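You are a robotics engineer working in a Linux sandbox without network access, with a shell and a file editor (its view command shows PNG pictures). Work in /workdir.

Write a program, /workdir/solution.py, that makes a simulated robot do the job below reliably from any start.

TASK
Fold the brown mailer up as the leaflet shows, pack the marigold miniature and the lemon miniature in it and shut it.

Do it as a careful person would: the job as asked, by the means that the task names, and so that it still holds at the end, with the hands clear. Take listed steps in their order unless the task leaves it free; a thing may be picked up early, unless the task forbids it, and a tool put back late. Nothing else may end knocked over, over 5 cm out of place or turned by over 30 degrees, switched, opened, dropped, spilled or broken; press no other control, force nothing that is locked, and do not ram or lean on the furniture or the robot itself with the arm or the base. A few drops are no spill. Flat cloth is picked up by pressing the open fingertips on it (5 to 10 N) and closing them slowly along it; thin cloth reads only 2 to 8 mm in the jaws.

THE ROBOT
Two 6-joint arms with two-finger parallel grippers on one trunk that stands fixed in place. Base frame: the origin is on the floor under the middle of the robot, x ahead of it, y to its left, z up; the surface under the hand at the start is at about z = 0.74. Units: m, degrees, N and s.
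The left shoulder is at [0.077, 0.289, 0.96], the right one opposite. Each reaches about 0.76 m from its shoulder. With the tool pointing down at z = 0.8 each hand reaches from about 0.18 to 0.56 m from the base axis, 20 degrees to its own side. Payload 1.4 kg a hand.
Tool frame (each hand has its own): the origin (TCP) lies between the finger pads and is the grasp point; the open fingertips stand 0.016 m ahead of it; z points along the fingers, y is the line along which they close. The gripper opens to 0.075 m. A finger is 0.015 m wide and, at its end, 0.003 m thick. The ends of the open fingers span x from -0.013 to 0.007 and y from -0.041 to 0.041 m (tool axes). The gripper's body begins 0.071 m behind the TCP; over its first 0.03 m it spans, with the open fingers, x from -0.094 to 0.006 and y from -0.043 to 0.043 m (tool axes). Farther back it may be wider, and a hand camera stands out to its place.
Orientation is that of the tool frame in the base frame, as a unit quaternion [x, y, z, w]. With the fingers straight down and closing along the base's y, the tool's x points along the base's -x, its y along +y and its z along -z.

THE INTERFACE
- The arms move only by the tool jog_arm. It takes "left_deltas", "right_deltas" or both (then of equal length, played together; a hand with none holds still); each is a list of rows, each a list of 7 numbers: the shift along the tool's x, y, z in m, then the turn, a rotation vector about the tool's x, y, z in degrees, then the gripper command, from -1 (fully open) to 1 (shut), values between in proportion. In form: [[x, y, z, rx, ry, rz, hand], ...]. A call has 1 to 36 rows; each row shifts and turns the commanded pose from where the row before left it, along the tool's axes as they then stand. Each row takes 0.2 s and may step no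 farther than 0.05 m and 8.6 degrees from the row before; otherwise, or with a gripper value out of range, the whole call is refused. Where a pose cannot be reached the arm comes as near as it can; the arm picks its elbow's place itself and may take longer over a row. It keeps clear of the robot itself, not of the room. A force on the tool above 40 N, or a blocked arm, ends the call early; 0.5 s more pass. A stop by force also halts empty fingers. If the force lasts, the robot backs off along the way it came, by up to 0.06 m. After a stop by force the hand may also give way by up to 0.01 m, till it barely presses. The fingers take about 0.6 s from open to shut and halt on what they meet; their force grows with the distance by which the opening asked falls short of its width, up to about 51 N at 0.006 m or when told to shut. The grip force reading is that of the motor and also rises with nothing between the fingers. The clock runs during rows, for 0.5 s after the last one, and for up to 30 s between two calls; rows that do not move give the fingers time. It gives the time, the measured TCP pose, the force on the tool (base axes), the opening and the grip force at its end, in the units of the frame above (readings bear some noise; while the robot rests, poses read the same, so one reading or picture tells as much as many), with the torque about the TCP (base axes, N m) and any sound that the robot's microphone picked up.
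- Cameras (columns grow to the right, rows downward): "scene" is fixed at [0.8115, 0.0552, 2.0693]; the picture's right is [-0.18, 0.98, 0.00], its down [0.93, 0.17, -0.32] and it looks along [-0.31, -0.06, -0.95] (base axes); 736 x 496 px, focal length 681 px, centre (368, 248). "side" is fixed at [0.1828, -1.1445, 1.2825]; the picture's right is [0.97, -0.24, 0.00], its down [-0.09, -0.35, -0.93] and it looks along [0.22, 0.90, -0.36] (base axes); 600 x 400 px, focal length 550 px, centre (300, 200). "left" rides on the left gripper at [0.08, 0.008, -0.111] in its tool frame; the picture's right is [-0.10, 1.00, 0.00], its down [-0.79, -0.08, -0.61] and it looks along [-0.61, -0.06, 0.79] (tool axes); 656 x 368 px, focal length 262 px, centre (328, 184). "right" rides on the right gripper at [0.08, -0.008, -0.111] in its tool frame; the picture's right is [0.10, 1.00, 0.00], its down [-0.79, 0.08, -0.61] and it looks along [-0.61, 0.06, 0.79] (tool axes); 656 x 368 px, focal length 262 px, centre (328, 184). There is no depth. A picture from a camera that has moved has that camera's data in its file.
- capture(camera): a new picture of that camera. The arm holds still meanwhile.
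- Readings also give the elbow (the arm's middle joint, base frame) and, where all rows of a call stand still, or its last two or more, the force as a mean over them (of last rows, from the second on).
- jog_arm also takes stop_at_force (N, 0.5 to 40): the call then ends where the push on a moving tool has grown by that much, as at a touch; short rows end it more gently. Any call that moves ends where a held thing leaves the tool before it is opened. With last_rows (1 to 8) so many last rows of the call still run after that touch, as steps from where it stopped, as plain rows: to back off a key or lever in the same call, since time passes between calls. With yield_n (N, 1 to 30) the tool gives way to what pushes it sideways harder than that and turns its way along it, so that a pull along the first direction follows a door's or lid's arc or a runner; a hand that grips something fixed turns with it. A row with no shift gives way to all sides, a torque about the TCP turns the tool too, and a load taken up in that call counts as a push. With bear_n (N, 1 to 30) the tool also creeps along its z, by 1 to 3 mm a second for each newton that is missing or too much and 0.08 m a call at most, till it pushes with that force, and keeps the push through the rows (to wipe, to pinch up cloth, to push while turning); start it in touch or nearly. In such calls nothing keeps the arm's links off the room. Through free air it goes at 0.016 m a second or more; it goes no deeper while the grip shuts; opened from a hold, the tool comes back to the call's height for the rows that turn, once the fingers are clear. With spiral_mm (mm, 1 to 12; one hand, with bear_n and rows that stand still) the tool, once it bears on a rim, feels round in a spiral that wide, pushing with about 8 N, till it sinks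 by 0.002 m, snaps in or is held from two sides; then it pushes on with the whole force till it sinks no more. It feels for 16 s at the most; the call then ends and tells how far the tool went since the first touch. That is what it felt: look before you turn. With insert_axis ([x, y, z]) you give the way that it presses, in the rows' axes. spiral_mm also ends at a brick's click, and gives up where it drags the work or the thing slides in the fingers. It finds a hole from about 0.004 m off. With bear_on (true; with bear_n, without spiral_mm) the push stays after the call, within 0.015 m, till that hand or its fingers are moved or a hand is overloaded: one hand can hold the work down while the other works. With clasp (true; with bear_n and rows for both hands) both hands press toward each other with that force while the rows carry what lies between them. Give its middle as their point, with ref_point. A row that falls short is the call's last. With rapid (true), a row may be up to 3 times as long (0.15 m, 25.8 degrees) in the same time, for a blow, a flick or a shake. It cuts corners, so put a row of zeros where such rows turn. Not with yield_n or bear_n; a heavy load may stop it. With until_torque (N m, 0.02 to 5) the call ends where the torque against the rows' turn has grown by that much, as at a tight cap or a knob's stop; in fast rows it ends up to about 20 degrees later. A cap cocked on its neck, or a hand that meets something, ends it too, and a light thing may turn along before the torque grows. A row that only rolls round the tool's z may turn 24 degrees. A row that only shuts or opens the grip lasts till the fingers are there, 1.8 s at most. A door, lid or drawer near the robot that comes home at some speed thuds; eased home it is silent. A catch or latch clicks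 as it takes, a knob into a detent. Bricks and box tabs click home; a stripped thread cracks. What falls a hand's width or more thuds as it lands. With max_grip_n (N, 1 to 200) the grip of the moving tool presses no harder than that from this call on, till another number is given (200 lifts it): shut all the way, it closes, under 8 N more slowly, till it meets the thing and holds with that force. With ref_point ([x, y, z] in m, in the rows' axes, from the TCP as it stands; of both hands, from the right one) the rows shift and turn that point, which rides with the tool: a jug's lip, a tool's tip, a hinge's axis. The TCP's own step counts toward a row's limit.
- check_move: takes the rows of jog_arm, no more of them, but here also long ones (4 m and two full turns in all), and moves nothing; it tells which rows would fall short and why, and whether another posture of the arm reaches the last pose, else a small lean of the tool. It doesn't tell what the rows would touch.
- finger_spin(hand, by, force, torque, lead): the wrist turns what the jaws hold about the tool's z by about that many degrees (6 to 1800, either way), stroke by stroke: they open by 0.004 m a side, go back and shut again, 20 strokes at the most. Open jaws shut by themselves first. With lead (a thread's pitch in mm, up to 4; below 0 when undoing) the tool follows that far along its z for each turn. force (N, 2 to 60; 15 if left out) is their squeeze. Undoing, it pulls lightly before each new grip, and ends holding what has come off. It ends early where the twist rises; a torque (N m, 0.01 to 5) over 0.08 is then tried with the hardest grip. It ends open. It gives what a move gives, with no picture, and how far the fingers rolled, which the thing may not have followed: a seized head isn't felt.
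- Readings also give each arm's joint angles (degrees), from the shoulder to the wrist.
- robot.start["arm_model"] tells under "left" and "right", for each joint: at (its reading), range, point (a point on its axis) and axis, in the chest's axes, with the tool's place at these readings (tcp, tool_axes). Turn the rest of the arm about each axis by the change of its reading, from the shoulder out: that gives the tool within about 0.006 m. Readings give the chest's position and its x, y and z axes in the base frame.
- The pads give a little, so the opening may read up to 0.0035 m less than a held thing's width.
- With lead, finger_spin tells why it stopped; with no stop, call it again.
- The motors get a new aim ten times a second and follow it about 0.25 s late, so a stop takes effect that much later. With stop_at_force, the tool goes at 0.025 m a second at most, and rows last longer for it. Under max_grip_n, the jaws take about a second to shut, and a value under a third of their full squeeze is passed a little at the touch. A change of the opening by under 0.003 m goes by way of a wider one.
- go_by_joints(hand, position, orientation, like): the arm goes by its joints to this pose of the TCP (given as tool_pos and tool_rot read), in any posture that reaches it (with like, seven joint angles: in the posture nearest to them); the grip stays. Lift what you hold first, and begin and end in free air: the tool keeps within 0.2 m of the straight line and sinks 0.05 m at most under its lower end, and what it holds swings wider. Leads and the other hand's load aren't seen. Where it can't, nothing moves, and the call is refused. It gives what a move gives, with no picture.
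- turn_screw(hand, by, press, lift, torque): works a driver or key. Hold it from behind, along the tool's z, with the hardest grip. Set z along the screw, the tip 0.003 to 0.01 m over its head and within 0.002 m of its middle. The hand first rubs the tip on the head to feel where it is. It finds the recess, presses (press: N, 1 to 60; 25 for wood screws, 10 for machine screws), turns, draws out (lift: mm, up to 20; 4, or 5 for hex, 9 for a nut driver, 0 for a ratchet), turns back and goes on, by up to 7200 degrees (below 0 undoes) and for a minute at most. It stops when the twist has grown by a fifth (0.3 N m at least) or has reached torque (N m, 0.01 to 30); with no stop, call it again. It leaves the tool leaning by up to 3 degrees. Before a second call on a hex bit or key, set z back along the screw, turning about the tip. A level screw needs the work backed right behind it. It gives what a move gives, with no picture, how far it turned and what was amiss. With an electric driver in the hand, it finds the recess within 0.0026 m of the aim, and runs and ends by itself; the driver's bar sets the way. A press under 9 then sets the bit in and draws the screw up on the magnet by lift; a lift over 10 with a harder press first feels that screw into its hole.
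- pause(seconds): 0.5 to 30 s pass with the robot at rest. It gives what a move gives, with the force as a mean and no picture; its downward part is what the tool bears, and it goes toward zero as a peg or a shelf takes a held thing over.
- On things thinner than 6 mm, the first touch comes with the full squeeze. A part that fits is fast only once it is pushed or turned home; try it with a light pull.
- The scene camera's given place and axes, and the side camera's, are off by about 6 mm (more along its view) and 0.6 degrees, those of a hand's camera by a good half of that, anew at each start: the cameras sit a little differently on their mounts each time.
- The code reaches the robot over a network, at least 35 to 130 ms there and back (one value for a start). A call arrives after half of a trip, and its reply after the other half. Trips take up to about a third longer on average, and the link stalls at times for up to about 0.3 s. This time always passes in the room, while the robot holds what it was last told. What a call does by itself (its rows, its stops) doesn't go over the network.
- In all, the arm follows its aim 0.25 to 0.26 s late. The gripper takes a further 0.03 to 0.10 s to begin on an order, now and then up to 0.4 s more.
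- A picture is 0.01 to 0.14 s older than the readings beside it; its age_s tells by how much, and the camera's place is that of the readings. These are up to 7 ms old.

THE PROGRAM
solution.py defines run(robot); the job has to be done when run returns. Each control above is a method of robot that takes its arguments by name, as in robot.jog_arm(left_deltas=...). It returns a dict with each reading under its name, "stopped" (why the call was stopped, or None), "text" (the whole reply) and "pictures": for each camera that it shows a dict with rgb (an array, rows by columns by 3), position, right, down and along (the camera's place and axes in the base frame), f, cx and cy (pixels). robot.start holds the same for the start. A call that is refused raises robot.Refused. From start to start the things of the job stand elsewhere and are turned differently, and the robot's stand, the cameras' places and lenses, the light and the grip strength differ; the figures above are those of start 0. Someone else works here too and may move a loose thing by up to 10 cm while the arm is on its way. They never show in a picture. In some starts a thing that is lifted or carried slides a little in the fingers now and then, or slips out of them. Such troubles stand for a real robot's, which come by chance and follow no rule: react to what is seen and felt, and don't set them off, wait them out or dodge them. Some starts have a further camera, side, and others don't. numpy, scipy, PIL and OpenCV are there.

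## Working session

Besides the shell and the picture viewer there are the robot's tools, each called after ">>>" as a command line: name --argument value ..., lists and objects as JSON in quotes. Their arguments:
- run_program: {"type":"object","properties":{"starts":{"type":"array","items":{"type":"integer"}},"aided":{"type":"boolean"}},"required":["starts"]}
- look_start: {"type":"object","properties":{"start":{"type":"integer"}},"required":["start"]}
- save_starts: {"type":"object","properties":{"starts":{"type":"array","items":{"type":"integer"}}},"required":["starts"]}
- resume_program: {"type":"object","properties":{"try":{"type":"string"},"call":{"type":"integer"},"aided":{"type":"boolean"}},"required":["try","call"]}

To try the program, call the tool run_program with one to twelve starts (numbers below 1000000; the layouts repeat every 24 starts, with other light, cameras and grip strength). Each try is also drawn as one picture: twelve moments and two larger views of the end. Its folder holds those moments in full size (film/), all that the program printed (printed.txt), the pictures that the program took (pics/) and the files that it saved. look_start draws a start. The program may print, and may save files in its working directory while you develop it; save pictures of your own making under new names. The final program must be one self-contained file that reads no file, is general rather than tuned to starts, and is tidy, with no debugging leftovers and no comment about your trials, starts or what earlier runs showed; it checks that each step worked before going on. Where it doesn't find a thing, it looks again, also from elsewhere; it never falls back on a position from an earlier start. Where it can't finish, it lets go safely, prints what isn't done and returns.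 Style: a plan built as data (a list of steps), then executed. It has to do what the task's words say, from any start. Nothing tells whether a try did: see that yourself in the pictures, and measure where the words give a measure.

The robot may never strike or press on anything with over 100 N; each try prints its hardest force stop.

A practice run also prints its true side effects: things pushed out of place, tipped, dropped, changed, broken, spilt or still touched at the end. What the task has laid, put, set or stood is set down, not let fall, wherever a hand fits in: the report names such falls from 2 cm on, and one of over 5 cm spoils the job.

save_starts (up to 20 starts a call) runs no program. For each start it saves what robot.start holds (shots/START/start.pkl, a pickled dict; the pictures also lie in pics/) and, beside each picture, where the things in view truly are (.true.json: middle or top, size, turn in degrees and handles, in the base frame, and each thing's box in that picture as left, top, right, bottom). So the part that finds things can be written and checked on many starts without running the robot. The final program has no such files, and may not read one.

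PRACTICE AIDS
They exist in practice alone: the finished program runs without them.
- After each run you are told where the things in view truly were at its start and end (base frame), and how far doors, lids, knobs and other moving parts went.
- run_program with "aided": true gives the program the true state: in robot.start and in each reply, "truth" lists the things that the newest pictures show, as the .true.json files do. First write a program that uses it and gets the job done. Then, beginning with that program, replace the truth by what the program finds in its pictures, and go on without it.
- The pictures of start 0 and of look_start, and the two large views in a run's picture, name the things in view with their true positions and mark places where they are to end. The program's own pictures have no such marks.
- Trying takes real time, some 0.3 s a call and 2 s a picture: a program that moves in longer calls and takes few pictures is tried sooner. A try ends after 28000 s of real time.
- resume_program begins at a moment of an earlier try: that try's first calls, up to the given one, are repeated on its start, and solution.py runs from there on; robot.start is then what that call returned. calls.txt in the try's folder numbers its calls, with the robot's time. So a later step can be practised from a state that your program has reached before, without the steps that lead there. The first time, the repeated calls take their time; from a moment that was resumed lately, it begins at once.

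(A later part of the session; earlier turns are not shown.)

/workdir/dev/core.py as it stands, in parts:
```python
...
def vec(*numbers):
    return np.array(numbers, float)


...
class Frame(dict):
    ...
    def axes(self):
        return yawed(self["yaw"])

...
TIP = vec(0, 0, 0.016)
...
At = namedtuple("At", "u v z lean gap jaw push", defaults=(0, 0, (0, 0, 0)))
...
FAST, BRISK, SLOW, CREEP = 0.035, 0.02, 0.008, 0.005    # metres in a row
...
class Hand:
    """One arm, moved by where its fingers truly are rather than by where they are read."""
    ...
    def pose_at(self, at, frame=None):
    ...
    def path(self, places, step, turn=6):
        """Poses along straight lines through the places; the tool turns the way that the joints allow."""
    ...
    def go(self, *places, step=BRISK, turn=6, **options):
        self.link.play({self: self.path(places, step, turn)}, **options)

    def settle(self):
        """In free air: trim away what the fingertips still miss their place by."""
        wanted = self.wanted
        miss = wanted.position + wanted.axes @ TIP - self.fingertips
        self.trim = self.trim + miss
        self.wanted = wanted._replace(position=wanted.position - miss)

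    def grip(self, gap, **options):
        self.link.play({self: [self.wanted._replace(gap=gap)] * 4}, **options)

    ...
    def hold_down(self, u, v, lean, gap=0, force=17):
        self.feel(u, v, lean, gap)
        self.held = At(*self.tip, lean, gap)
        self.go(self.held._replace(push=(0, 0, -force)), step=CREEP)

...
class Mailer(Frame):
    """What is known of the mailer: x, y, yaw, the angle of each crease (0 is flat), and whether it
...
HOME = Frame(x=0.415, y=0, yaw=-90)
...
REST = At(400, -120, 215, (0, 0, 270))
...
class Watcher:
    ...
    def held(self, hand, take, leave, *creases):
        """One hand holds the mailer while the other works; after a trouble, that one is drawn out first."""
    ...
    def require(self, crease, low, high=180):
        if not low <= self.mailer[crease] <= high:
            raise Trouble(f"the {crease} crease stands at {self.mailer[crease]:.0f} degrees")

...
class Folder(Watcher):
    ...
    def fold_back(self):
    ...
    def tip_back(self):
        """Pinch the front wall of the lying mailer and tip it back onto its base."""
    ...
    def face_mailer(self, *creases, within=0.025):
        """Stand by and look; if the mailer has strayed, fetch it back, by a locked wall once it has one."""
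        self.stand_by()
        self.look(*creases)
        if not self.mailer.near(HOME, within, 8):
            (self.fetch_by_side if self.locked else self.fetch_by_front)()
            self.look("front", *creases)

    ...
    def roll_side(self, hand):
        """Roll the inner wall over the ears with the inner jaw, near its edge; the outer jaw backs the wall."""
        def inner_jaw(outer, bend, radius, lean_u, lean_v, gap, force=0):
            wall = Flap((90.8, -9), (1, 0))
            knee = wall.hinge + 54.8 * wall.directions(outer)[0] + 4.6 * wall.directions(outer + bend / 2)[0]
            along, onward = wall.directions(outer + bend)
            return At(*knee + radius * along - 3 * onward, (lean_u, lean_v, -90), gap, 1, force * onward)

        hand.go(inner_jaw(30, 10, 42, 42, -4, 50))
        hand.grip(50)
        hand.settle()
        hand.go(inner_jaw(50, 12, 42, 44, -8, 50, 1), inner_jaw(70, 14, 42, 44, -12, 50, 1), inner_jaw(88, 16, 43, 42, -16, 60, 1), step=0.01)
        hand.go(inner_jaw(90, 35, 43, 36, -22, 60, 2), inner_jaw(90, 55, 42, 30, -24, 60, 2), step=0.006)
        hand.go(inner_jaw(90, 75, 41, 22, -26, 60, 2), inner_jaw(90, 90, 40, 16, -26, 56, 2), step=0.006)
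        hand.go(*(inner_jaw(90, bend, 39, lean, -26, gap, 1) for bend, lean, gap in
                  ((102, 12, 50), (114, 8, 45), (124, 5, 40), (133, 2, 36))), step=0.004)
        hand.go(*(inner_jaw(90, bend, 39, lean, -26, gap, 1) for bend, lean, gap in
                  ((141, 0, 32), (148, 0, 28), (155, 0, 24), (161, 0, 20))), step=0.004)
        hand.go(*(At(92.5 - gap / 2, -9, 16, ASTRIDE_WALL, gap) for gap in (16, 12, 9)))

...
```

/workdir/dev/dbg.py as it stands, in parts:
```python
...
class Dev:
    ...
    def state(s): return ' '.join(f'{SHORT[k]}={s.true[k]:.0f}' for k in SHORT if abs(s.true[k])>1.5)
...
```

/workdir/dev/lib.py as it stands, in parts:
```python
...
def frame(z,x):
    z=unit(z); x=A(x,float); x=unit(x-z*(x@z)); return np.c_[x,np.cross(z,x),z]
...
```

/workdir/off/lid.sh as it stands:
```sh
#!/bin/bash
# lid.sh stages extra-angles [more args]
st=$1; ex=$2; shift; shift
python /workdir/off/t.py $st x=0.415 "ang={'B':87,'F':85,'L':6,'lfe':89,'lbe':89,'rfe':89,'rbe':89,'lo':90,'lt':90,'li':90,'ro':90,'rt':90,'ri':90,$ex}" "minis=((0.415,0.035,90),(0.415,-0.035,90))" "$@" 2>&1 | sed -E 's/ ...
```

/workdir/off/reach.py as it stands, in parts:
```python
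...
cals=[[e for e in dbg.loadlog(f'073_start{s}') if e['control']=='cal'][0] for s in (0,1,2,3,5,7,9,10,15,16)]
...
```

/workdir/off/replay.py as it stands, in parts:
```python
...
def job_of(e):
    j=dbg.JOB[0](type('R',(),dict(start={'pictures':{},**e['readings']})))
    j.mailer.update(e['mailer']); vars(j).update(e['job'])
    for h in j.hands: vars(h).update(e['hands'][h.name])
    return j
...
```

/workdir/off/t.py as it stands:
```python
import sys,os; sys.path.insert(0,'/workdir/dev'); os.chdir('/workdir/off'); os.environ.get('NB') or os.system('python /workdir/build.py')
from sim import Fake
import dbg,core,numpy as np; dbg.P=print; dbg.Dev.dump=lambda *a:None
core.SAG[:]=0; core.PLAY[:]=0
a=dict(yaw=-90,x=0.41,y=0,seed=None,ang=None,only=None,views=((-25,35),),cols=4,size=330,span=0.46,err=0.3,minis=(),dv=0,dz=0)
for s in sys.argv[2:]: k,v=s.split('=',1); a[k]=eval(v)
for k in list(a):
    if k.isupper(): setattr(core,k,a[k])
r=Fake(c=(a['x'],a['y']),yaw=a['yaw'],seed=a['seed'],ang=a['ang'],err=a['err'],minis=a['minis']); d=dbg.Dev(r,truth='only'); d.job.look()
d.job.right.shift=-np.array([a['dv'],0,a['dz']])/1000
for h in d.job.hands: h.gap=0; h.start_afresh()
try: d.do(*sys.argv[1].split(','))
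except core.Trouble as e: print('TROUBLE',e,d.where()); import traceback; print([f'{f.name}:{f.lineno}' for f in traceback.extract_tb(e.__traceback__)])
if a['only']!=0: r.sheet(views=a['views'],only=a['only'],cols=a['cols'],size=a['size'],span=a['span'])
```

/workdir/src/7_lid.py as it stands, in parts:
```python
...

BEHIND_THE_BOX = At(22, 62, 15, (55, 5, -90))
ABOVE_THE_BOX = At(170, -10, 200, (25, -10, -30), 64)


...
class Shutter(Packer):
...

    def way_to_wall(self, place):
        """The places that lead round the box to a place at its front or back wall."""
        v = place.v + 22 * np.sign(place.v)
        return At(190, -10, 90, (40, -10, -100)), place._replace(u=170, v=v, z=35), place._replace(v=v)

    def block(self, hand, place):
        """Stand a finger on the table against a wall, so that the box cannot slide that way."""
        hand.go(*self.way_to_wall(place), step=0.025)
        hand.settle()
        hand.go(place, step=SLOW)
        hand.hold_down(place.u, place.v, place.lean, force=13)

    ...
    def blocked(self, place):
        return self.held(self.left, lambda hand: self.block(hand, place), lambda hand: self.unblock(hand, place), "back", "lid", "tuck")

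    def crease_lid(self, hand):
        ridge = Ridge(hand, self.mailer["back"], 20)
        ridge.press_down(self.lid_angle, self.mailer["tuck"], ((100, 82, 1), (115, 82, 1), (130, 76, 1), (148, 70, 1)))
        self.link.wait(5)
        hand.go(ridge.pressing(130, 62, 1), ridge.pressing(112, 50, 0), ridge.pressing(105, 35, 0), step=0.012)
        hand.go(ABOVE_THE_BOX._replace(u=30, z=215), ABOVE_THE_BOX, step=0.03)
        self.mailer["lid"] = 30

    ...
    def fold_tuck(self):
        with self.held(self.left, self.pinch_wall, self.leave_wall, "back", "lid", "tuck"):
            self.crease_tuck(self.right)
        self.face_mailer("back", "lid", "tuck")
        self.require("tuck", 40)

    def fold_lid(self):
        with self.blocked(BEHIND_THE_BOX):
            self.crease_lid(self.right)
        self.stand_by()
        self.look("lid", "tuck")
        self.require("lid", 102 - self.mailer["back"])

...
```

View /workdir/v/a.jpg

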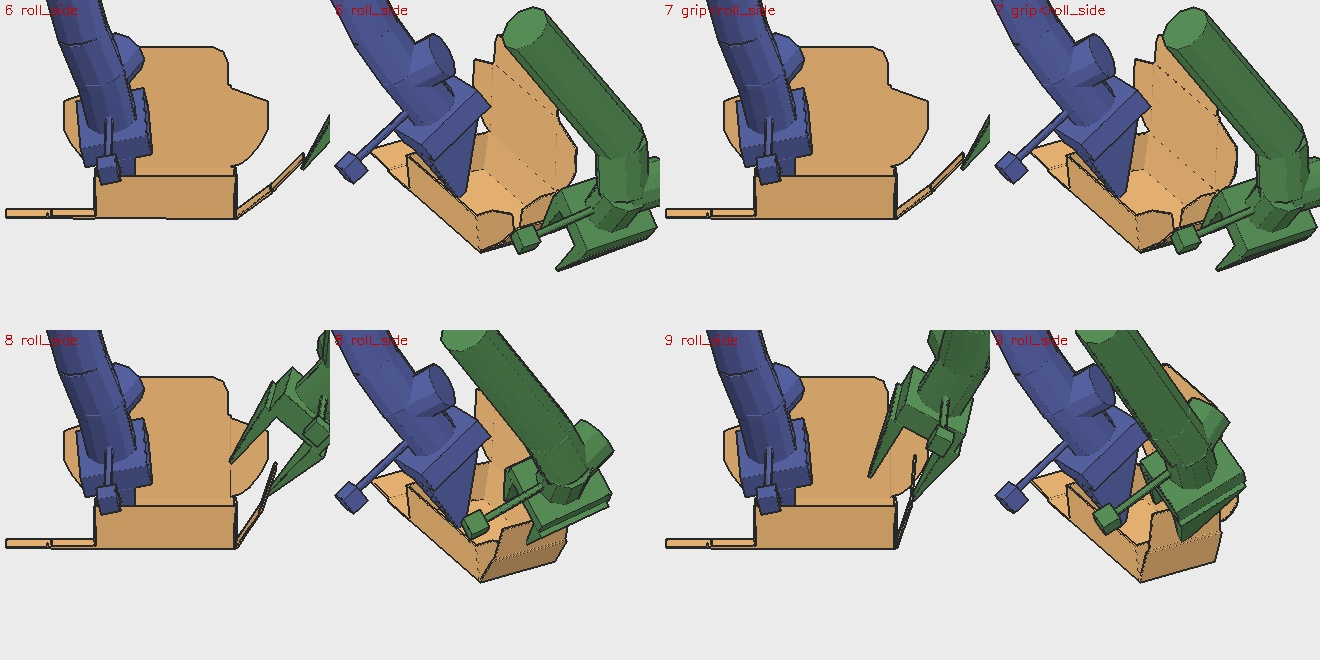

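```bash
cd /workdir; for d in runs/07[45]_start*; do awk -v n=$(basename $d) '/grip<roll_side/{c=0; printf "%s: ", n; f=1; next} f&&/roll_side/{c++; sub(/^\[[0-9 s]*\] roll_side<fold_side:/,""); gsub(/box\([^)]*\)/,""); gsub(/ F\([^)]*\) o[0-9.]*/,""); gsub(/ [FBL]=-?[0-9]+| [lr][fb]e=[0-9]+/,""); printf "%s ;", $0; if(c==3){print ""; f=0}} /STOP/&&f{print " STOP"; f=0}' $d/out.txt; done | sed 's/  */ /g' | cut -c1-170
```

```text
074_start25: lo=90 l(104 -9 86.1) ; lt=40 li=14 l(77 -11 73.1) ; lt=75 l(71 -10 54.6) ;
074_start25: ro=82 rt=17 ri=14 r(101 -11 84.8) ; ro=90 rt=30 ri=26 r(74 -11 72.6) ; rt=64 r(70 -10 52.8) ;
074_start30: lo=90 lt=10 l(101 -10 85.0) ; lt=40 li=13 l(75 -11 73.2) ; lt=76 l(70 -11 53.9) ;
074_start30: ro=90 rt=10 r(101 -10 84.9) ; rt=40 ri=14 r(75 -10 72.6) ; rt=75 r(69 -10 53.1) ;
074_start32: lo=87 lt=13 l(103 -11 85.9) ; lo=90 lt=38 li=13 l(76 -12 74.0) ; lt=75 l(70 -12 54.9) ;
074_start32: ro=90 rt=9 r(101 -11 85.8) ; rt=38 ri=13 r(75 -11 74.1) ; rt=72 r(69 -11 54.6) ;
074_start34: lo=89 lt=12 l(100 -10 86.3) ; lt=41 li=14 l(73 -12 73.3) ; lt=74 l(68 -12 55.2) ;
074_start34: ro=89 rt=11 r(102 -10 85.1) ; rt=40 ri=14 r(76 -11 73.7) ; rt=75 r(70 -11 54.2) ;
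074_start35: lo=90 lt=11 l(102 -11 84.4) ; lt=41 li=12 l(75 -9 73.6) ; lt=76 l(68 -10 55.0) ;
074_start35: ro=88 rt=15 r(100 -9 85.6) ; ro=90 rt=40 ri=13 r(74 -11 73.5) ; rt=75 r(68 -9 55.0) ;
074_start36: lo=89 l(103 -8 86.5) ; lt=37 li=13 l(75 -9 75.4) ; lt=74 l(70 -9 55.6) ;
074_start36: ro=89 rt=13 r(101 -10 83.5) ; rt=42 ri=14 r(74 -11 71.5) ; rt=75 r(68 -10 53.0) ;
074_start37: lo=89 lt=12 l(101 -9 84.6) ; lt=40 li=14 l(75 -12 73.0) ; lt=77 l(70 -10 53.6) ;
074_start37: ro=90 rt=10 r(102 -10 84.2) ; rt=40 ri=14 r(75 -11 72.5) ; rt=75 r(69 -11 54.0) ;
074_start38: lo=90 l(101 -12 89.6) ; lt=39 li=13 l(75 -13 75.3) ; lt=73 l(68 -12 56.6) ;
074_start38: ro=53 rt=20 ri=27 r(102 -11 84.5) ; ro=58 rt=55 ri=45 r(78 -11 72.6) ; ro=63 rt=87 ri=22 r(68 -10 61.2) ;
074_start38: ro=36 rt=54 r(103 -12 84.3) ; ro=41 rt=76 ri=32 r(79 -14 72.1) ; ro=46 rt=88 ri=29 r(69 -13 60.6) ;
074_start38: ro=36 rt=57 r(101 -12 85.6) ; ro=41 rt=77 ri=31 r(76 -14 73.2) ; ro=46 rt=84 r(67 -13 61.4) ;
074_start38: rt=54 r(104 -12 85.4) ; ro=42 rt=76 ri=31 r(77 -13 73.3) ; ro=45 rt=86 r(68 -12 60.8) ;
074_start41: lo=88 lt=12 l(101 -11 85.8) ; lt=40 li=14 l(74 -10 73.4) ; lt=77 l(69 -11 53.7) ;
074_start41: ro=85 rt=17 r(102 -11 84.1) ; ro=90 rt=39 ri=15 r(75 -13 70.8) ; rt=74 r(69 -12 52.5) ;
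074_start42: lo=88 lt=16 l(102 -10 83.5) ; lo=91 lt=43 li=13 l(77 -10 71.0) ; lt=77 l(70 -12 52.8) ;
074_start42: ro=90 rt=10 r(102 -10 83.3) ; rt=44 ri=13 r(74 -11 71.0) ; rt=78 r(70 -11 52.9) ;
074_start43: lo=86 lt=13 l(103 -10 85.5) ; lo=90 lt=40 li=13 l(74 -12 72.3) ; lt=74 l(68 -11 53.8) ;
074_start43: ro=89 rt=10 r(103 -11 82.3) ; rt=38 ri=14 r(76 -12 71.7) ; rt=73 r(69 -12 52.5) ;
075_start26: lo=90 lt=7 li=5 l(102 -8 87.6) ; lt=39 li=14 l(74 -9 75.1) ; lt=62 l(67 -7 61.2) ;
075_start26: l(102 -5 83.2) ; lo=77 lt=19 li=82 l(74 -8 72.7) ; lo=84 lt=24 li=90 l(56 -1 62.2) ;
075_start26: l(102 -8 86.7) ; li=92 l(75 -10 73.3) ; lo=85 lt=12 li=101 l(58 -6 63.2) ;
075_start26: l(100 -6 82.1) ; lo=74 lt=12 li=100 l(74 -8 70.8) ; lo=87 l(54 -3 62.1) ;
075_start27: lo=90 lt=9 l(100 -10 84.3) ; lt=40 li=13 l(74 -10 71.9) ; lt=74 l(69 -11 53.7) ;
075_start27: ro=89 rt=14 r(100 -12 84.3) ; rt=41 ri=13 r(75 -11 73.3) ; rt=76 r(69 -11 53.0) ;
075_start28: lo=90 lt=11 l(101 -9 85.1) ; lt=42 li=14 l(75 -11 72.1) ; lt=74 l(69 -10 55.0) ;
075_start28: ro=90 rt=11 r(102 -9 86.1) ; rt=40 ri=14 r(75 -10 74.6) ; rt=74 r(69 -10 55.0) ;
075_start29: lo=90 lt=11 l(102 -11 83.8) ; lt=42 li=14 l(77 -11 72.2) ; lt=76 l(71 -12 53.0) ;
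075_start29: ro=88 rt=14 r(102 -10 84.3) ; ro=90 rt=40 ri=13 r(75 -9 73.8) ; rt=76 r(70 -9 53.6) ;
075_start31: lo=90 lt=9 l(101 -10 86.5) ; lt=37 li=14 l(75 -10 74.0) ; lt=70 l(69 -10 56.8) ;
075_start31: ro=89 rt=13 r(100 -13 81.8) ; rt=41 ri=13 r(74 -12 70.2) ; rt=75 r(70 -11 52.0) ;
075_start33: lo=87 lt=13 l(104 -12 84.8) ; lo=90 lt=39 li=13 l(77 -11 72.5) ; lt=76 l(70 -10 53.3) ;
075_start33: ro=85 rt=18 r(101 -10 83.6) ; ro=90 rt=41 ri=14 r(76 -12 71.2) ; ro=87 rt=81 r(71 -12 50.7) ;
075_start39: lo=89 lt=12 l(101 -10 85.0) ; lt=40 li=13 l(76 -12 73.1) ; lt=73 l(69 -11 55.3) ;
075_start39: ro=89 rt=11 r(102 -10 84.4) ; rt=40 ri=14 r(75 -11 72.7) ; rt=76 r(69 -10 53.6) ;
075_start40: lo=88 lt=12 l(103 -13 85.2) ; lt=40 li=14 l(75 -15 72.4) ; lt=75 l(70 -14 54.2) ;
075_start40: ro=87 rt=12 r(105 -11 84.4) ; ro=90 rt=38 ri=13 r(77 -10 73.6) ; ro=88 rt=75 r(71 -11 54.2) ;
075_start45: lo=87 lt=14 l(103 -11 84.3) ; lo=90 lt=41 li=13 l(77 -12 72.3) ; lt=77 l(71 -11 54.2) ;
075_start45: ro=87 rt=14 r(101 -10 84.4) ; ro=90 rt=39 ri=15 r(75 -10 73.4) ; rt=74 r(70 -10 54.3) ;
075_start46: lo=90 lt=8 li=4 l(102 -11 85.6) ; lt=39 li=14 l(75 -11 74.2) ; lt=73 l(69 -10 54.6) ;
075_start46: ro=87 rt=12 r(103 -10 84.7) ; ro=90 rt=38 ri=13 r(76 -10 73.8) ; ro=88 rt=78 r(70 -11 52.5) ;
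075_start47: lo=89 lt=11 l(102 -11 84.7) ; lt=41 li=13 l(74 -11 73.1) ; lt=77 l(69 -12 53.6) ;
075_start47: ro=88 rt=12 r(102 -9 85.6) ; ro=90 rt=39 ri=13 r(75 -10 73.0) ; rt=76 r(70 -10 54.1) ;
075_start48: lo=88 lt=11 l(102 -11 86.6) ; lo=90 lt=37 li=14 l(75 -11 74.0) ; lt=68 l(68 -10 54.3) ;
075_start48: ro=84 rt=16 ri=6 r(102 -9 82.8) ; ro=90 rt=37 ri=14 r(75 -11 71.7) ; rt=74 r(70 -11 52.6) ;
```

```bash
cd /workdir; python - <<'E'
p='src/5_fold.py'; s=open(p).read()
old=s[s.index('        hand.go(inner_jaw(30, 10, 42, 42, -4, 50))'):s.index('        hand.go(*(At(92.5 - gap / 2')]
new='''        hand.go(inner_jaw(30, 10, 42, 42, -4))
        hand.grip(60)
        hand.settle()
        hand.go(*(inner_jaw(*row, force=1) for row in ((50, 12, 42, 44, -8), (70, 14, 42, 44, -12), (88, 16, 43, 42, -16))), step=0.01)
        hand.go(*(inner_jaw(90, *row, force=2) for row in ((35, 43, 36, -22), (55, 42, 30, -24))), step=0.006)
        hand.go(*(inner_jaw(90, *row, force=2) for row in ((75, 41, 22, -26), (90, 40, 16, -26, 56))), step=0.006)
        hand.go(*(inner_jaw(90, bend, 39, lean, -26, gap, 1) for bend, lean, gap in
                  ((102, 12, 50), (114, 8, 45), (124, 5, 40), (133, 2, 36))), step=0.004)
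        hand.go(*(inner_jaw(90, bend, 39, 0, -26, gap, 1) for bend, gap in ((141, 32), (148, 28), (155, 24), (161, 20))), step=0.004)
'''
s=s.replace(old,new).replace('def inner_jaw(outer, bend, radius, lean_u, lean_v, gap, force=0)','def inner_jaw(outer, bend, radius, lean_u, lean_v, gap=60, force=0)')
open(p,'w').write(s)
E
python build.py; export NB=1; python off/t.py hold_inside:left,roll_side:right x=0.415 dz=-1 "ang={'B':87,'F':85,'L':6,'lfe':89,'lbe':89,'rfe':89,'rbe':89,'ro':42,'rt':5,'ri':5}" only=0 2>&1 | grep -E 'roll_side|^==' | cut -c1-200; sed -n 1,60p off/reach.py; grep -n "" dev/core.py | sed -n '1600,1610p'
```

```text
== [5] hold_inside:left (0.415 -0.000 -90) F=84 B=83 L=6 lfe=89 lbe=89 rfe=89 rbe=89 ro=36 rt=5 ri=5  real 1s
[6 12s] roll_side: B=82 r(199 -9 34.8) F(1 -6 3) o60.0  l.f:base=25 | gap120 lim(17, 'r')
[7 14s] grip<roll_side:  r(198 -8 34.6) F(1 -6 3) o60.0  l.f:base=25 | gap120 lim(45, 'r')
[8 17s] roll_side: ro=81 rt=16 ri=16 r(104 -6 85.5) F(2 5 0) o60.1  l.f:base=25 r.f:ri=2 | gap105 lim(43, 'r')
[9 18s] roll_side: ro=90 rt=28 ri=26 r(76 -6 75.6) F(1 -0 2) o60.1  l.f:base=24 r.f:ri=2 | gap70 lim(49, 'r')
[10 20s] roll_side: ro=84 rt=58 ri=37 r(72 -7 54.5) F(4 -5 4) o56.1  l.f:base=25 r.f:ri=2 | gap63 lim(50, 'r')
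[11 22s] roll_side: rbe=94 ro=88 rt=29 ri=103 r(74 -8 33.6) F(3 -3 7) o36.2  l.f:base=25 r.f:ri=8 r.f:ro=9 | gap53 lim(54, 'r')
[12 23s] roll_side: rbe=88 rt=54 ri=108 r(83 -8 19.0) F(-2 -0 2) o20.2  l.f:base=24 r.f:ro=8 r.f:ri=8 r.f:rt=3 | gap45 lim(61, 'r')
[13 24s] roll_side: ri=119 r(87 -8 17.1) F(-1 -1 0) o9.3  l.f:base=25 r.f:ri=3 r.f:ro=3 r.f:rt=0 | gap49 lim(60, 'r')
== [13] roll_side:right (0.415 0.000 -90) F=84 B=81 L=6 lfe=89 lbe=89 rfe=89 rbe=89 ro=90 rt=56 ri=119  real 3s
"joint margins of every move, over logged calibrations and box offsets"
import sys; sys.path.insert(0,'/workdir/off')
from replay import *
import collections,itertools
cals=[[e for e in dbg.loadlog(f'073_start{s}') if e['control']=='cal'][0] for s in (0,1,2,3,5,7,9,10,15,16)]
worst,reach,shelf=(collections.defaultdict(list) for _ in range(3)); BODY=np.vstack([*HAND_PARTS,block((75,100),(-14,14),(-105,-132))]); state={}
def line():
    f=sys._getframe(); o=[]
    while f:
        if f.f_code.co_filename.endswith('core.py') and f.f_code.co_name not in('play','go','together','sweep','<genexpr>','<listcomp>','grip','hold_down','ease_off'): o.append(f'{f.f_code.co_name}:{f.f_lineno}')
        f=f.f_back
    return o[0]
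def play(self,paths,**k):
    for h,poses in paths.items():
        Q=np.array([h.joints_for(p) for p in poses]); M=np.minimum(Q-LIMITS[:,0],LIMITS[:,1]-Q); i,j=np.unravel_index(M.argmin(),M.shape)
        worst[line()].append((M.min(),f'q{j+1}={Q[i,j]:.0f} row{i+1}/{len(poses)} {h.name} {state["tag"]}'))
        def far(p):
            R=p.axes; w=p.position-h.shift-R@LINKS[5]-vec(0.06,h.sign*0.3,0.96); l=yawed(-np.degrees(np.arctan2(w[1],w[0])))@R; c,s_=cos_sin(np.degrees(np.arctan2(l[0,2],l[2,2]))); return 1000*(0.5085-np.hypot(np.hypot(*w[:2])-0.02-0.0733*s_,w[2]-0.0733*c))
        F=[far(p) for p in poses]; reach[line()].append((min(F),f'row{np.argmin(F)+1}/{len(poses)} {h.name} {state["tag"]}'))
        C=[1000*np.maximum(X_[:,0]-0.18,X_[:,2]-0.89).min() for p in poses for X_ in [BODY@p.axes.T+p.position]]; shelf[line()].append((min(C),f'row{np.argmin(C)+1}/{len(poses)} {h.name} {state["tag"]}')); h.wanted=poses[-1]; h.gap=poses[-1].gap
Link.play=play; Link.wait=lambda *a:0; Hand.settle=Hand.check_pinch=lambda s:0; Hand.pose=property(lambda s:s.__dict__.get('wanted') or Pose(vec(0.3,0.4*s.sign,0.95),attitude(0,0,180),0))
def feel(s,u,v,lean,gap=0,level=0): s.go(At(u,v,level,lean,gap)); return level
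Hand.feel=feel
Watcher.look=lambda *a,**k:0; Watcher.require=lambda *a:0; Watcher.raise_until=lambda s,p,h,m,l:(m(),l()); Hand.withdraw=lambda s:0; Packer.check_hold=Packer.locate=lambda *a,**k:0
def audit(offs,stages):
    for c,(dx,dy,dyaw) in itertools.product(range(len(cals)),offs):
        j=job_of(cals[c]); state['tag']=f'cal{c} {dx,dy,dyaw}'
        for st,ang in stages:
            j.mailer.update(Mailer({dbg.LONG[k]:v for k,v in ang.items()}),x=X+dx/1000,y=dy/1000,yaw=-90+dyaw)
            for h in j.hands: h.wanted=h.pose_at(STANDBY,HOME)
            try: eval(st)
            except Trouble as t: pass
X=float(sys.argv[1]); d=eval(sys.argv[2]); S=[('j.fold_front()',dict(B=72,F=52))]
for s in('left','right'): S+=[(f'j.fold_ears("{s}")',dict(B=72,F=86)),(f'j.fold_side("{s}")',dict(B=72,F=78)),(f'j.fold_wing("{s}")',dict(B=86,F=86))]
S+=[('j.seen_in_tray(j.right,"lemon")',dict(B=86)),('j.fold_tuck()',dict(B=86)),('j.fold_lid()',dict(B=86,T=52)),('j.shut_lid()',dict(B=86,L=27,T=52))]
if __name__=='__main__':
    audit([(0,0,0)]+([(d[0],0,0),(-d[0],0,0),(0,d[0],d[1]),(0,d[0],-d[1]),(0,-d[0],d[1]),(0,-d[0],-d[1])] if d[0] else []),S)
    for name,D,lim in (('joint',worst,5),('reach',reach,float(sys.argv[3])),('shelf',shelf,float(sys.argv[3]))):
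        for k,v in sorted(D.items(),key=lambda kv:min(kv[1])):
            if min(v)[0]<lim and not(name=='joint' and 'q3=' in min(v)[1] and 'q3=1' not in min(v)[1][:4]+'x'*(min(v)[1][5]==' ')  ) and not (name=='joint' and min(v)[1][:3]=='q3=' and float(min(v)[1].split()[0][3:])<90): print(name,'%-22s %5.1f %s'%(k,*min(v)))
1600:        """Stand a finger on the table against a wall, so that the box cannot slide that way."""
1601:        hand.go(*self.way_to_wall(place), step=0.025)
1602:        hand.settle()
1603:        hand.go(place, step=SLOW)
1604:        hand.hold_down(place.u, place.v, place.lean, force=13)
1605:
1606:    def unblock(self, hand, place):
1607:        hand.go(hand.held, place._replace(v=place.v + 8 * np.sign(place.v), z=8), step=SLOW)
1608:        hand.go(*self.way_to_wall(place)[::-1])
1609:
1610:    def blocked(self, place):
```

```bash
cd /workdir; for k in "9 fold_side" "11 pack" "13 fold_wing" "14 fold_tuck"; do echo $k; grep -h "^== .* $k" runs/07[45]_start*/out.txt | sed -E 's/.*\((0\.[0-9]+ -?0\.[0-9]+ -?[0-9]+)\).*/(\1)/' | tr '\n' ' '; echo; done
```

```text
9 fold_side
(0.419 0.001 -90) (0.420 0.005 -90) (0.414 0.003 -91) (0.415 -0.000 -91) (0.420 0.000 -89) (0.414 0.000 -90) (0.418 0.003 -91) (0.415 -0.006 -90) (0.413 0.002 -91) (0.420 0.008 -87) (0.420 -0.001 -91) (0.419 0.002 -89) (0.413 0.002 -90) (0.410 0.003 -91) (0.411 0.002 -88) (0.417 -0.001 -91) (0.415 -0.000 -91) (0.420 0.003 -90) (0.417 0.004 -91) (0.414 0.007 -89) (0.416 -0.001 -89) (0.418 0.007 -90) 
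11 pack
(0.418 0.002 -91) (0.415 0.007 -91) (0.409 0.002 -93) (0.412 -0.001 -92) (0.418 0.002 -90) (0.413 -0.001 -90) (0.415 0.006 -92) (0.413 0.002 -91) (0.420 0.008 -87) (0.416 -0.001 -92) (0.418 0.005 -90) (0.410 0.004 -92) (0.410 0.001 -90) (0.411 0.003 -88) (0.415 0.001 -91) (0.415 -0.000 -91) (0.418 -0.000 -89) (0.414 0.004 -92) (0.412 0.009 -90) (0.416 0.000 -89) (0.415 0.006 -90) 
13 fold_wing
(0.417 -0.000 -90) (0.416 0.010 -91) (0.409 0.001 -93) (0.417 0.003 -92) (0.425 0.004 -89) (0.414 -0.001 -90) (0.413 0.005 -92) (0.417 0.006 -92) (0.418 0.009 -87) (0.421 -0.002 -92) (0.424 0.007 -90) (0.409 0.004 -91) (0.410 0.003 -90) (0.411 0.004 -88) (0.418 0.003 -90) (0.413 -0.004 -92) (0.419 0.002 -89) (0.415 0.010 -92) (0.414 0.011 -89) (0.415 0.000 -89) (0.422 0.008 -90) 
14 fold_tuck
(0.419 -0.000 -89) (0.419 0.014 -90) (0.411 0.005 -93) (0.417 0.005 -92) (0.427 0.010 -89) (0.414 0.003 -90) (0.417 0.008 -91) (0.417 0.008 -92) (0.421 0.010 -86) (0.420 0.007 -93) (0.429 0.010 -90) (0.410 0.007 -91) (0.413 0.002 -90) (0.413 0.007 -88) (0.421 0.007 -89) (0.415 -0.003 -92) (0.421 0.006 -89) (0.417 0.013 -92) (0.417 0.015 -89) (0.416 0.001 -89) (0.424 0.011 -90) 
```

```bash
cd /workdir; python - <<'E'
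p='src/7_lid.py'; s=open(p).read()
s=s.replace('BEHIND_THE_BOX = At(22, 62, 15, (55, 5, -90))\n','''BEHIND_THE_BOX = At(22, 62, 15, (55, 5, -90))
ROUND_THE_BOX = (At(190, -10, 90, (40, -10, -100)), At(165, 82, 40, (48, -8, -90)), BEHIND_THE_BOX._replace(v=82))
''')
old=s[s.index('    def way_to_wall'):s.index('    def crease_lid')]
new='''    def block(self, hand):
        """Stand a finger on the table against the back wall, so that the box cannot slide away."""
        place = BEHIND_THE_BOX
        hand.go(*ROUND_THE_BOX, step=0.025)
        hand.settle()
        hand.go(place, step=SLOW)
        hand.hold_down(place.u, place.v, place.lean, force=13)

    def unblock(self, hand):
        hand.go(hand.held, BEHIND_THE_BOX._replace(v=70, z=8), step=SLOW)
        hand.go(*ROUND_THE_BOX[::-1])

'''
s=s.replace(old,new)
s=s.replace('self.blocked(BEHIND_THE_BOX)','self.held(self.left, self.block, self.unblock, "back", "lid", "tuck")')
s=s.replace('''        self.face_mailer("back", "lid", "tuck")
        self.require("tuck", 40)''','''        self.face_mailer("back", "lid", "tuck", within=0.018)
        self.require("tuck", 40)''')
open(p,'w').write(s)
E
python build.py; export NB=1; off/lid.sh fold_lid,shut_lid "'lw':90,'rw':90,'T':54,'L':-3" only=0 | grep -vE 'feel' | cut -c1-170;  python off/reach.py 0.415 13,4 5 2>&1 | tail -30
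```

```text
[1 5s] block<held: F=85 B=86 L=-3 T=54 lw=90 rw=90 l(22 82 14.8) F(2 -11 3)   | gap120 lim(15, 'l', -9, 3, 103, 73, 90, -9)
[2 6s] block<held:  l(21 62 16.1) F(1 10 -3)  l.slab:L=0 | gap120 lim(33, 'l')
[7 11s] hold_down<block:  l(22 61 2.4) F(0 8 11)  l.f:table=15 l.slab:L=0 | gap120 lim(35, 'l')
[8 15s] press_down<crease_lid:  r(-15 90 222.5) F(8 -12 -6) o64.0  l.f:table=15 l.slab:L=0 | gap120 lim(14, 'r', 33, 44, 47, 62, 74, -56)
[9 17s] press_down<crease_lid:  r(-16 92 185.2) F(-5 9 4) o64.0  l.f:table=15 l.slab:L=0 l.f:B=1 r.f:T=2 | gap107 lim(16, 'r')
[10 22s] press_down<crease_lid: B=91 L=56 T=73 box(-3 1 1 t0) r(-16 -17 103.1) F(-4 4 2) o64.1  l.f:table=15 r.f:T=5 l.f:B=1 | gap69 lim(34, 'r')
[11 27s] crease_lid<fold_lid wait:  box(-4 1 0 t0)  l.f:table=15 l.f:B=1 r.f:T=3 | gap9  lim(999,)
[12 29s] crease_lid<fold_lid: B=87 L=30 T=56 box(-4 1 -0 t0) r(-15 48 176.4) F(4 -9 -2) o64.0  l.f:table=15 r.f:T=3 l.f:B=1 | gap67 lim(36, 'r')
[13 32s] crease_lid<fold_lid:  box(-4 1 -0 t0) r(169 -9 200.6) F(-3 6 1) o64.0  l.f:table=15 l.f:B=0 | gap112 lim(33, 'r')
[14 34s] unblock<held: B=84 box(-4 1 -0 t0) l(22 70 7.9) F(-0 -10 3)  l.f:table=14 l.f:B=0 | gap120 lim(33, 'l')
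[15 37s] unblock<held:  box(-4 1 -0 t0) l(190 -9 89.3) F(1 6 -2)   | gap120 lim(33, 'l')
[16 40s] stand_by<fold_lid: L=26 box(-4 1 -0 t0) l(210 -19 114.8) F(0 0 -3) r(210 -22 115.2) F(-0 -2 4)   | gap120 lim(35, 'r')
== [16] fold_lid (0.416 0.005 -90) F=84 B=83 L=26 T=56 lw=90 rw=90  real 10s
[17 43s] block<held:  l(23 82 14.1) F(2 -11 3)   | gap120 lim(31, 'l')
[18 44s] block<held:  l(21 63 16.0) F(1 10 -3)  l.f:B=0 | gap120 lim(33, 'l')
[23 49s] hold_down<block:  l(22 61 2.4) F(1 9 12)  l.f:table=15 | gap120 lim(35, 'l')
[24 53s] press_down<tuck_in: L=23 r(-15 31 211.6) F(6 -8 -4) o64.0  l.f:table=15 | gap120 lim(29, 'r')
[25 55s] press_down<tuck_in:  r(-16 31 173.3) F(-0 0 3) o64.0  l.f:table=15 r.f:T=2 | gap108 lim(31, 'r')
[26 58s] press_down<tuck_in: L=51 T=70 r(-17 -10 116.4) F(2 -4 4) o64.1  l.f:table=15 r.f:T=3 l.f:B=1 | gap69 lim(40, 'r')
[27 59s] tuck_in<shut_lid: L=59 T=87 r(-15 -15 98.7) F(-3 2 2) o54.3  l.f:table=16 l.f:B=2 r.f:T=4 | gap67 lim(39, 'r')
[28 61s] tuck_in<shut_lid: L=64 T=105 r(-14 -16 89.5) F(-2 -1 2) o42.8  l.f:table=16 l.f:B=3 r.f:T=6 r.f:L=4 | gap72 lim(52, 'r')
[29 64s] tuck_in<shut_lid: L=80 r(-16 -25 65.6) F(1 -5 5) o42.8  l.f:table=17 l.f:B=3 r.f:L=7 r.f:T=6 | gap76 lim(54, 'r')
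[30 66s] tuck_in<shut_lid: L=84 T=87 box(-3 1 -0 t0) r(-19 -34 70.1) F(3 -5 6) o67.9  l.f:table=18 l.f:B=6 r.f:L=9 r.f:T=4 | gap72 lim(55, 'r')
[31 67s] tuck_in<shut_lid: box(-3 1 -0 t0) r(-16 -38 107.9) F(-1 1 -3) o68.0  l.f:table=15 r.f:L=4 | gap71 lim(51, 'r')
[32 71s] tuck_in<shut_lid:  box(-3 1 -0 t0) r(169 -10 200.4) F(-1 2 -3) o64.0  l.f:table=15 | gap86 lim(34, 'r')
[33 72s] unblock<held:  box(-3 1 -0 t0) l(22 69 7.8) F(-1 -10 3)  l.f:table=15 | gap120 lim(33, 'l')
[34 76s] unblock<held:  box(-3 1 -0 t0) l(190 -10 89.3) F(1 6 -2)   | gap120 lim(32, 'l')
[35 79s] stand_by<shut_lid:  box(-3 1 -0 t0) l(206 -20 114.8) F(0 0 -3) r(214 -22 115.2) F(-0 -2 4)   | gap120 lim(35, 'r')
[36 82s] press_lid<shut_lid:  r(0 -28 105.4) F(2 0 3)   | gap114 lim(27, 'r')
[37 85s] press_lid<shut_lid: L=96 T=81 r(-0 -33 57.9) F(1 -1 10) o1.0  r.f:L=20 | gap110 lim(34, 'r')
[38 87s] press_lid<shut_lid: B=91 L=91 T=88 box(-1 -0 -0 t2) r(-0 -42 52.6) F(-6 8 5)  r.f:L=10 | gap112 lim(40, 'r')
[39 93s] press_lid<shut_lid wait:  box(-1 -0 0 t2)  r.f:L=5 | gap9  lim(999,)
[40 95s] press_lid<shut_lid:  r(-1 -37 80.0) F(-1 -0 -3)  r.f:L=5 | gap111 lim(38, 'r')
[41 98s] press_lid<shut_lid:  r(169 -10 169.9) F(-3 6 1)   | gap107 lim(23, 'r')
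[42 101s] stand_by<shut_lid:  l(203 -21 116.3) F(-0 -7 0) r(217 -21 114.8) F(-0 -2 4)   | gap120 lim(42, 'r')
[43 106s] shut_lid wait:    | gap9  lim(999,)
== [43] shut_lid (0.416 0.008 -90) F=83 B=91 L=91 T=88 lw=90 rw=90  real 28s
joint crease_tuck:1554        -1.6 q4=-90 row18/18 right cal4 (-13, 0, 0)
reach nudge_back:1191        -11.8 row8/12 right cal8 (0, -13, 4)
reach fold_ear:1164           -8.5 row13/13 right cal8 (0, -13, 4)
reach fold_ear:1166           -7.2 row1/4 right cal8 (0, -13, 4)
reach unblock:1605            -4.2 row1/15 left cal2 (0, -13, -4)
reach block:1598              -4.2 row14/14 left cal2 (0, -13, -4)
reach press_down:1526         -2.1 row18/18 right cal5 (0, 13, 4)
reach fold_ear:1170            0.0 row1/23 right cal8 (0, 13, 4)
reach press_down:1528          1.1 row1/6 right cal5 (0, 13, 4)
reach block:1600               2.6 row1/3 left cal2 (0, -13, -4)
shelf fold_ear:1168            3.9 row12/12 right cal3 (-13, 0, 0)
```

```bash
cd /workdir; cat > off/reach2.py <<'E'
import sys; sys.argv=['x','0.415','10,5','5']; sys.path.insert(0,'/workdir/off')
import reach as R, itertools, collections
from reach import *
Hand.tip=property(lambda s:1000*s.frame.axes.T@(s.wanted.position+s.wanted.axes@TIP-s.frame.centre)*vec(-s.sign,1,1))
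for X0 in (0.39,0.41):
    for D in (worst,reach,shelf): D.clear()
    for c,dx,dy,dyaw,yaw in itertools.product(range(0,len(cals),2),(-12,12),(0,),(-4,4),(0,180)):
        j=job_of(cals[c]); state['tag']=f'cal{c} {dx,dy,dyaw,yaw}'; j.lay_sideways=lambda:0
        for st,ang,ly in (('j.fold_back()',0,1),('j.tip_back()',83,1)):
            j.mailer.update(Mailer(),back=ang,lying=ly,x=X0+dx/1000,y=(-0.01 if yaw==0 else 0.01),yaw=yaw+dyaw)
            for h in j.hands: h.wanted=h.pose_at(REST,HOME)
            try: eval(st)
            except Trouble as t: print(t)
    print('X',X0)
    for name,D,lim in (('joint',worst,6),('reach',reach,12),('shelf',shelf,8)):
        for k,v in sorted(D.items(),key=lambda kv:min(kv[1])):
            if min(v)[0]<lim: print(name,'%-22s %5.1f %s'%(k,*min(v)))
E
python off/reach2.py 2>&1 | tail -40
```

```text
the mailer has moved
the mailer has moved
the mailer has moved
the mailer has moved
the mailer has moved
the mailer has moved
the mailer has moved
the mailer has moved
the mailer has moved
the mailer has moved
the mailer has moved
the mailer has moved
the mailer has moved
the mailer has moved
the mailer has moved
the mailer has moved
the mailer has moved
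the mailer has moved
the mailer has moved
the mailer has moved
the mailer has moved
the mailer has moved
the mailer has moved
the mailer has moved
the mailer has moved
the mailer has moved
the mailer has moved
the mailer has moved
the mailer has moved
the mailer has moved
the mailer has moved
the mailer has moved
the mailer has moved
the mailer has moved
the mailer has moved
X 0.41
joint tip_back:1061          -20.3 q3=14 row17/19 left cal2 (12, 0, 4, 0)
joint slide_to:1030          -10.0 q3=24 row1/27 left cal2 (12, 0, 4, 0)
reach tip_back:1061           -8.5 row17/19 left cal2 (12, 0, 4, 0)
reach slide_to:1030           -5.8 row1/27 left cal2 (12, 0, 4, 0)
```

```bash
cd /workdir; sed -i 's/^for X0 in/def hd(s,u,v,lean,gap=0,force=17): s.go(At(u,v,0,lean,gap)); s.held=At(u,v,0,lean,gap)\nHand.hold_down=hd\nfor X0 in/; s/(0.39,0.41)/(0.39,0.405,0.415)/' off/reach2.py; python off/reach2.py 2>&1 | uniq | tail -40; grep -h -A12 "^== .* 3 fold_back" runs/075_start{45,47}/out.txt | cut -c1-150
```

```text
the finger did not meet the flap's edge
X 0.39
reach tip_back:1061            6.2 row17/19 left cal2 (12, 0, 4, 0)
reach slide_to:1030            8.4 row1/27 left cal2 (12, 0, 4, 0)
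the finger did not meet the flap's edge
X 0.405
joint tip_back:1061           -7.7 q3=26 row17/19 left cal2 (12, 0, 4, 0)
joint slide_to:1030           -3.2 q3=31 row1/27 left cal2 (12, 0, 4, 0)
reach tip_back:1061           -4.8 row17/19 left cal2 (12, 0, 4, 0)
reach slide_to:1030           -2.2 row1/27 left cal2 (12, 0, 4, 0)
the finger did not meet the flap's edge
X 0.415
joint tip_back:1061          -22.0 q3=12 row17/19 left cal2 (12, 0, 4, 0)
joint slide_to:1030          -20.7 q3=13 row1/27 left cal2 (12, 0, 4, 0)
reach tip_back:1061          -12.3 row17/19 left cal2 (12, 0, 4, 0)
reach slide_to:1030           -9.4 row1/27 left cal2 (12, 0, 4, 0)
== [157] 3 fold_back  (0.390 -0.004 -4) B=84 L=3 m(39 407 8 y92 t0) l(90 -351 8 y94 t0) real 503s
[158 261s] tip_back<stand_up:  box(-1 -0 -0 t83) l(23 26 187.8) F(6 4 -1) o74.5
[159 262s] tip_back<stand_up:  box(-1 -0 -0 t83) l(23 35 128.0) F(0 1 3) o74.5
[160 264s] grip<tip_back: F=4 B=97 box(-1 -36 -0 t99) l(23 36 126.8) F(3 3 2) o1.1
[161 269s] tip_back<stand_up: F=89 B=72 box(-2 4 -1 t3) l(24 -52 25.7) F(-1 1 4) o1.1
[162 273s] carry_home<tip_back:  box(5 8 -86 t1) l(49 24 22.5) F(-5 -5 0) o1.1
[163 274s] carry_home<tip_back:  box(-4 3 -1 t1) l(24 -50 21.8) F(-3 3 3) o1.1
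[164 276s] grip<carry_home: F=51 box(-3 19 -1 t0) l(23 -50 21.2) F(5 -5 2) o74.8
[165 277s] carry_home<tip_back:  box(-3 19 -1 t0) l(24 -66 79.3) F(-4 4 -2) o74.8
[166 281s] stand_by<carry_home:  box(-3 -1 -1 t0) l(211 -21 114.1) F(1 5 -1) r(208 -18 115.8) F(-0 6 -1)
[167 282s] stand_by<face_mailer:  box(-3 -1 -1 t0) l(210 -21 114.6) F(1 7 -1) r(208 -18 115.8) F(0 5 -1)
   look 0.85 err -0.4 -2.6 -0.2 F=53-5
== [171] 4 stand_up  (0.414 0.003 -91) F=53 B=73 L=3 m(-397 39 8 y179 t0) l(363 45 8 y-179 t0) real 551s
--
== [164] 3 fold_back  (0.393 0.010 -175) B=82 L=7 m(-103 -460 8 y84 t0) l(-113 380 8 y-94 t0) real 542s
[165 275s] tip_back<stand_up:  box(-0 2 0 t83) r(24 25 187.3) F(6 3 -2) o75.0
[166 277s] tip_back<stand_up:  box(-0 2 0 t83) r(24 36 127.4) F(1 2 2) o75.0
[167 279s] grip<tip_back: B=102 box(-0 -40 0 t102) r(24 37 123.9) F(-5 -3 0) o1.1
[168 283s] tip_back<stand_up: F=90 B=71 box(1 5 -0 t2) r(25 -52 24.0) F(3 3 4) o1.1
[169 288s] carry_home<tip_back:  box(-6 15 85 t1) r(51 29 22.3) F(-4 -5 0) o1.1
[170 288s] carry_home<tip_back:  box(2 6 1 t0) r(22 -49 21.1) F(4 -3 1) o1.1
[171 291s] grip<carry_home: F=51 box(2 21 1 t0) r(21 -49 21.2) F(-0 -0 -1) o75.0
[172 292s] carry_home<tip_back:  box(2 21 1 t0) r(23 -65 82.7) F(-4 5 -1) o75.0
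[173 296s] stand_by<carry_home: B=74 L=4 box(2 1 1 t0) l(209 -17 116.7) F(-1 4 -0) r(210 -20 117.5) F(0 6 -1)
[174 297s] stand_by<face_mailer:  box(2 1 1 t0) l(209 -17 116.6) F(-1 3 -0) r(209 -19 118.1) F(1 5 0)
   look 0.82 err 1.8 1.0 0.4 F=52-4
== [178] 4 stand_up  (0.416 -0.002 -89) F=52 B=74 L=4 m(-479 43 8 y-1 t0) l(358 120 8 y-179 t0) real 597s
```

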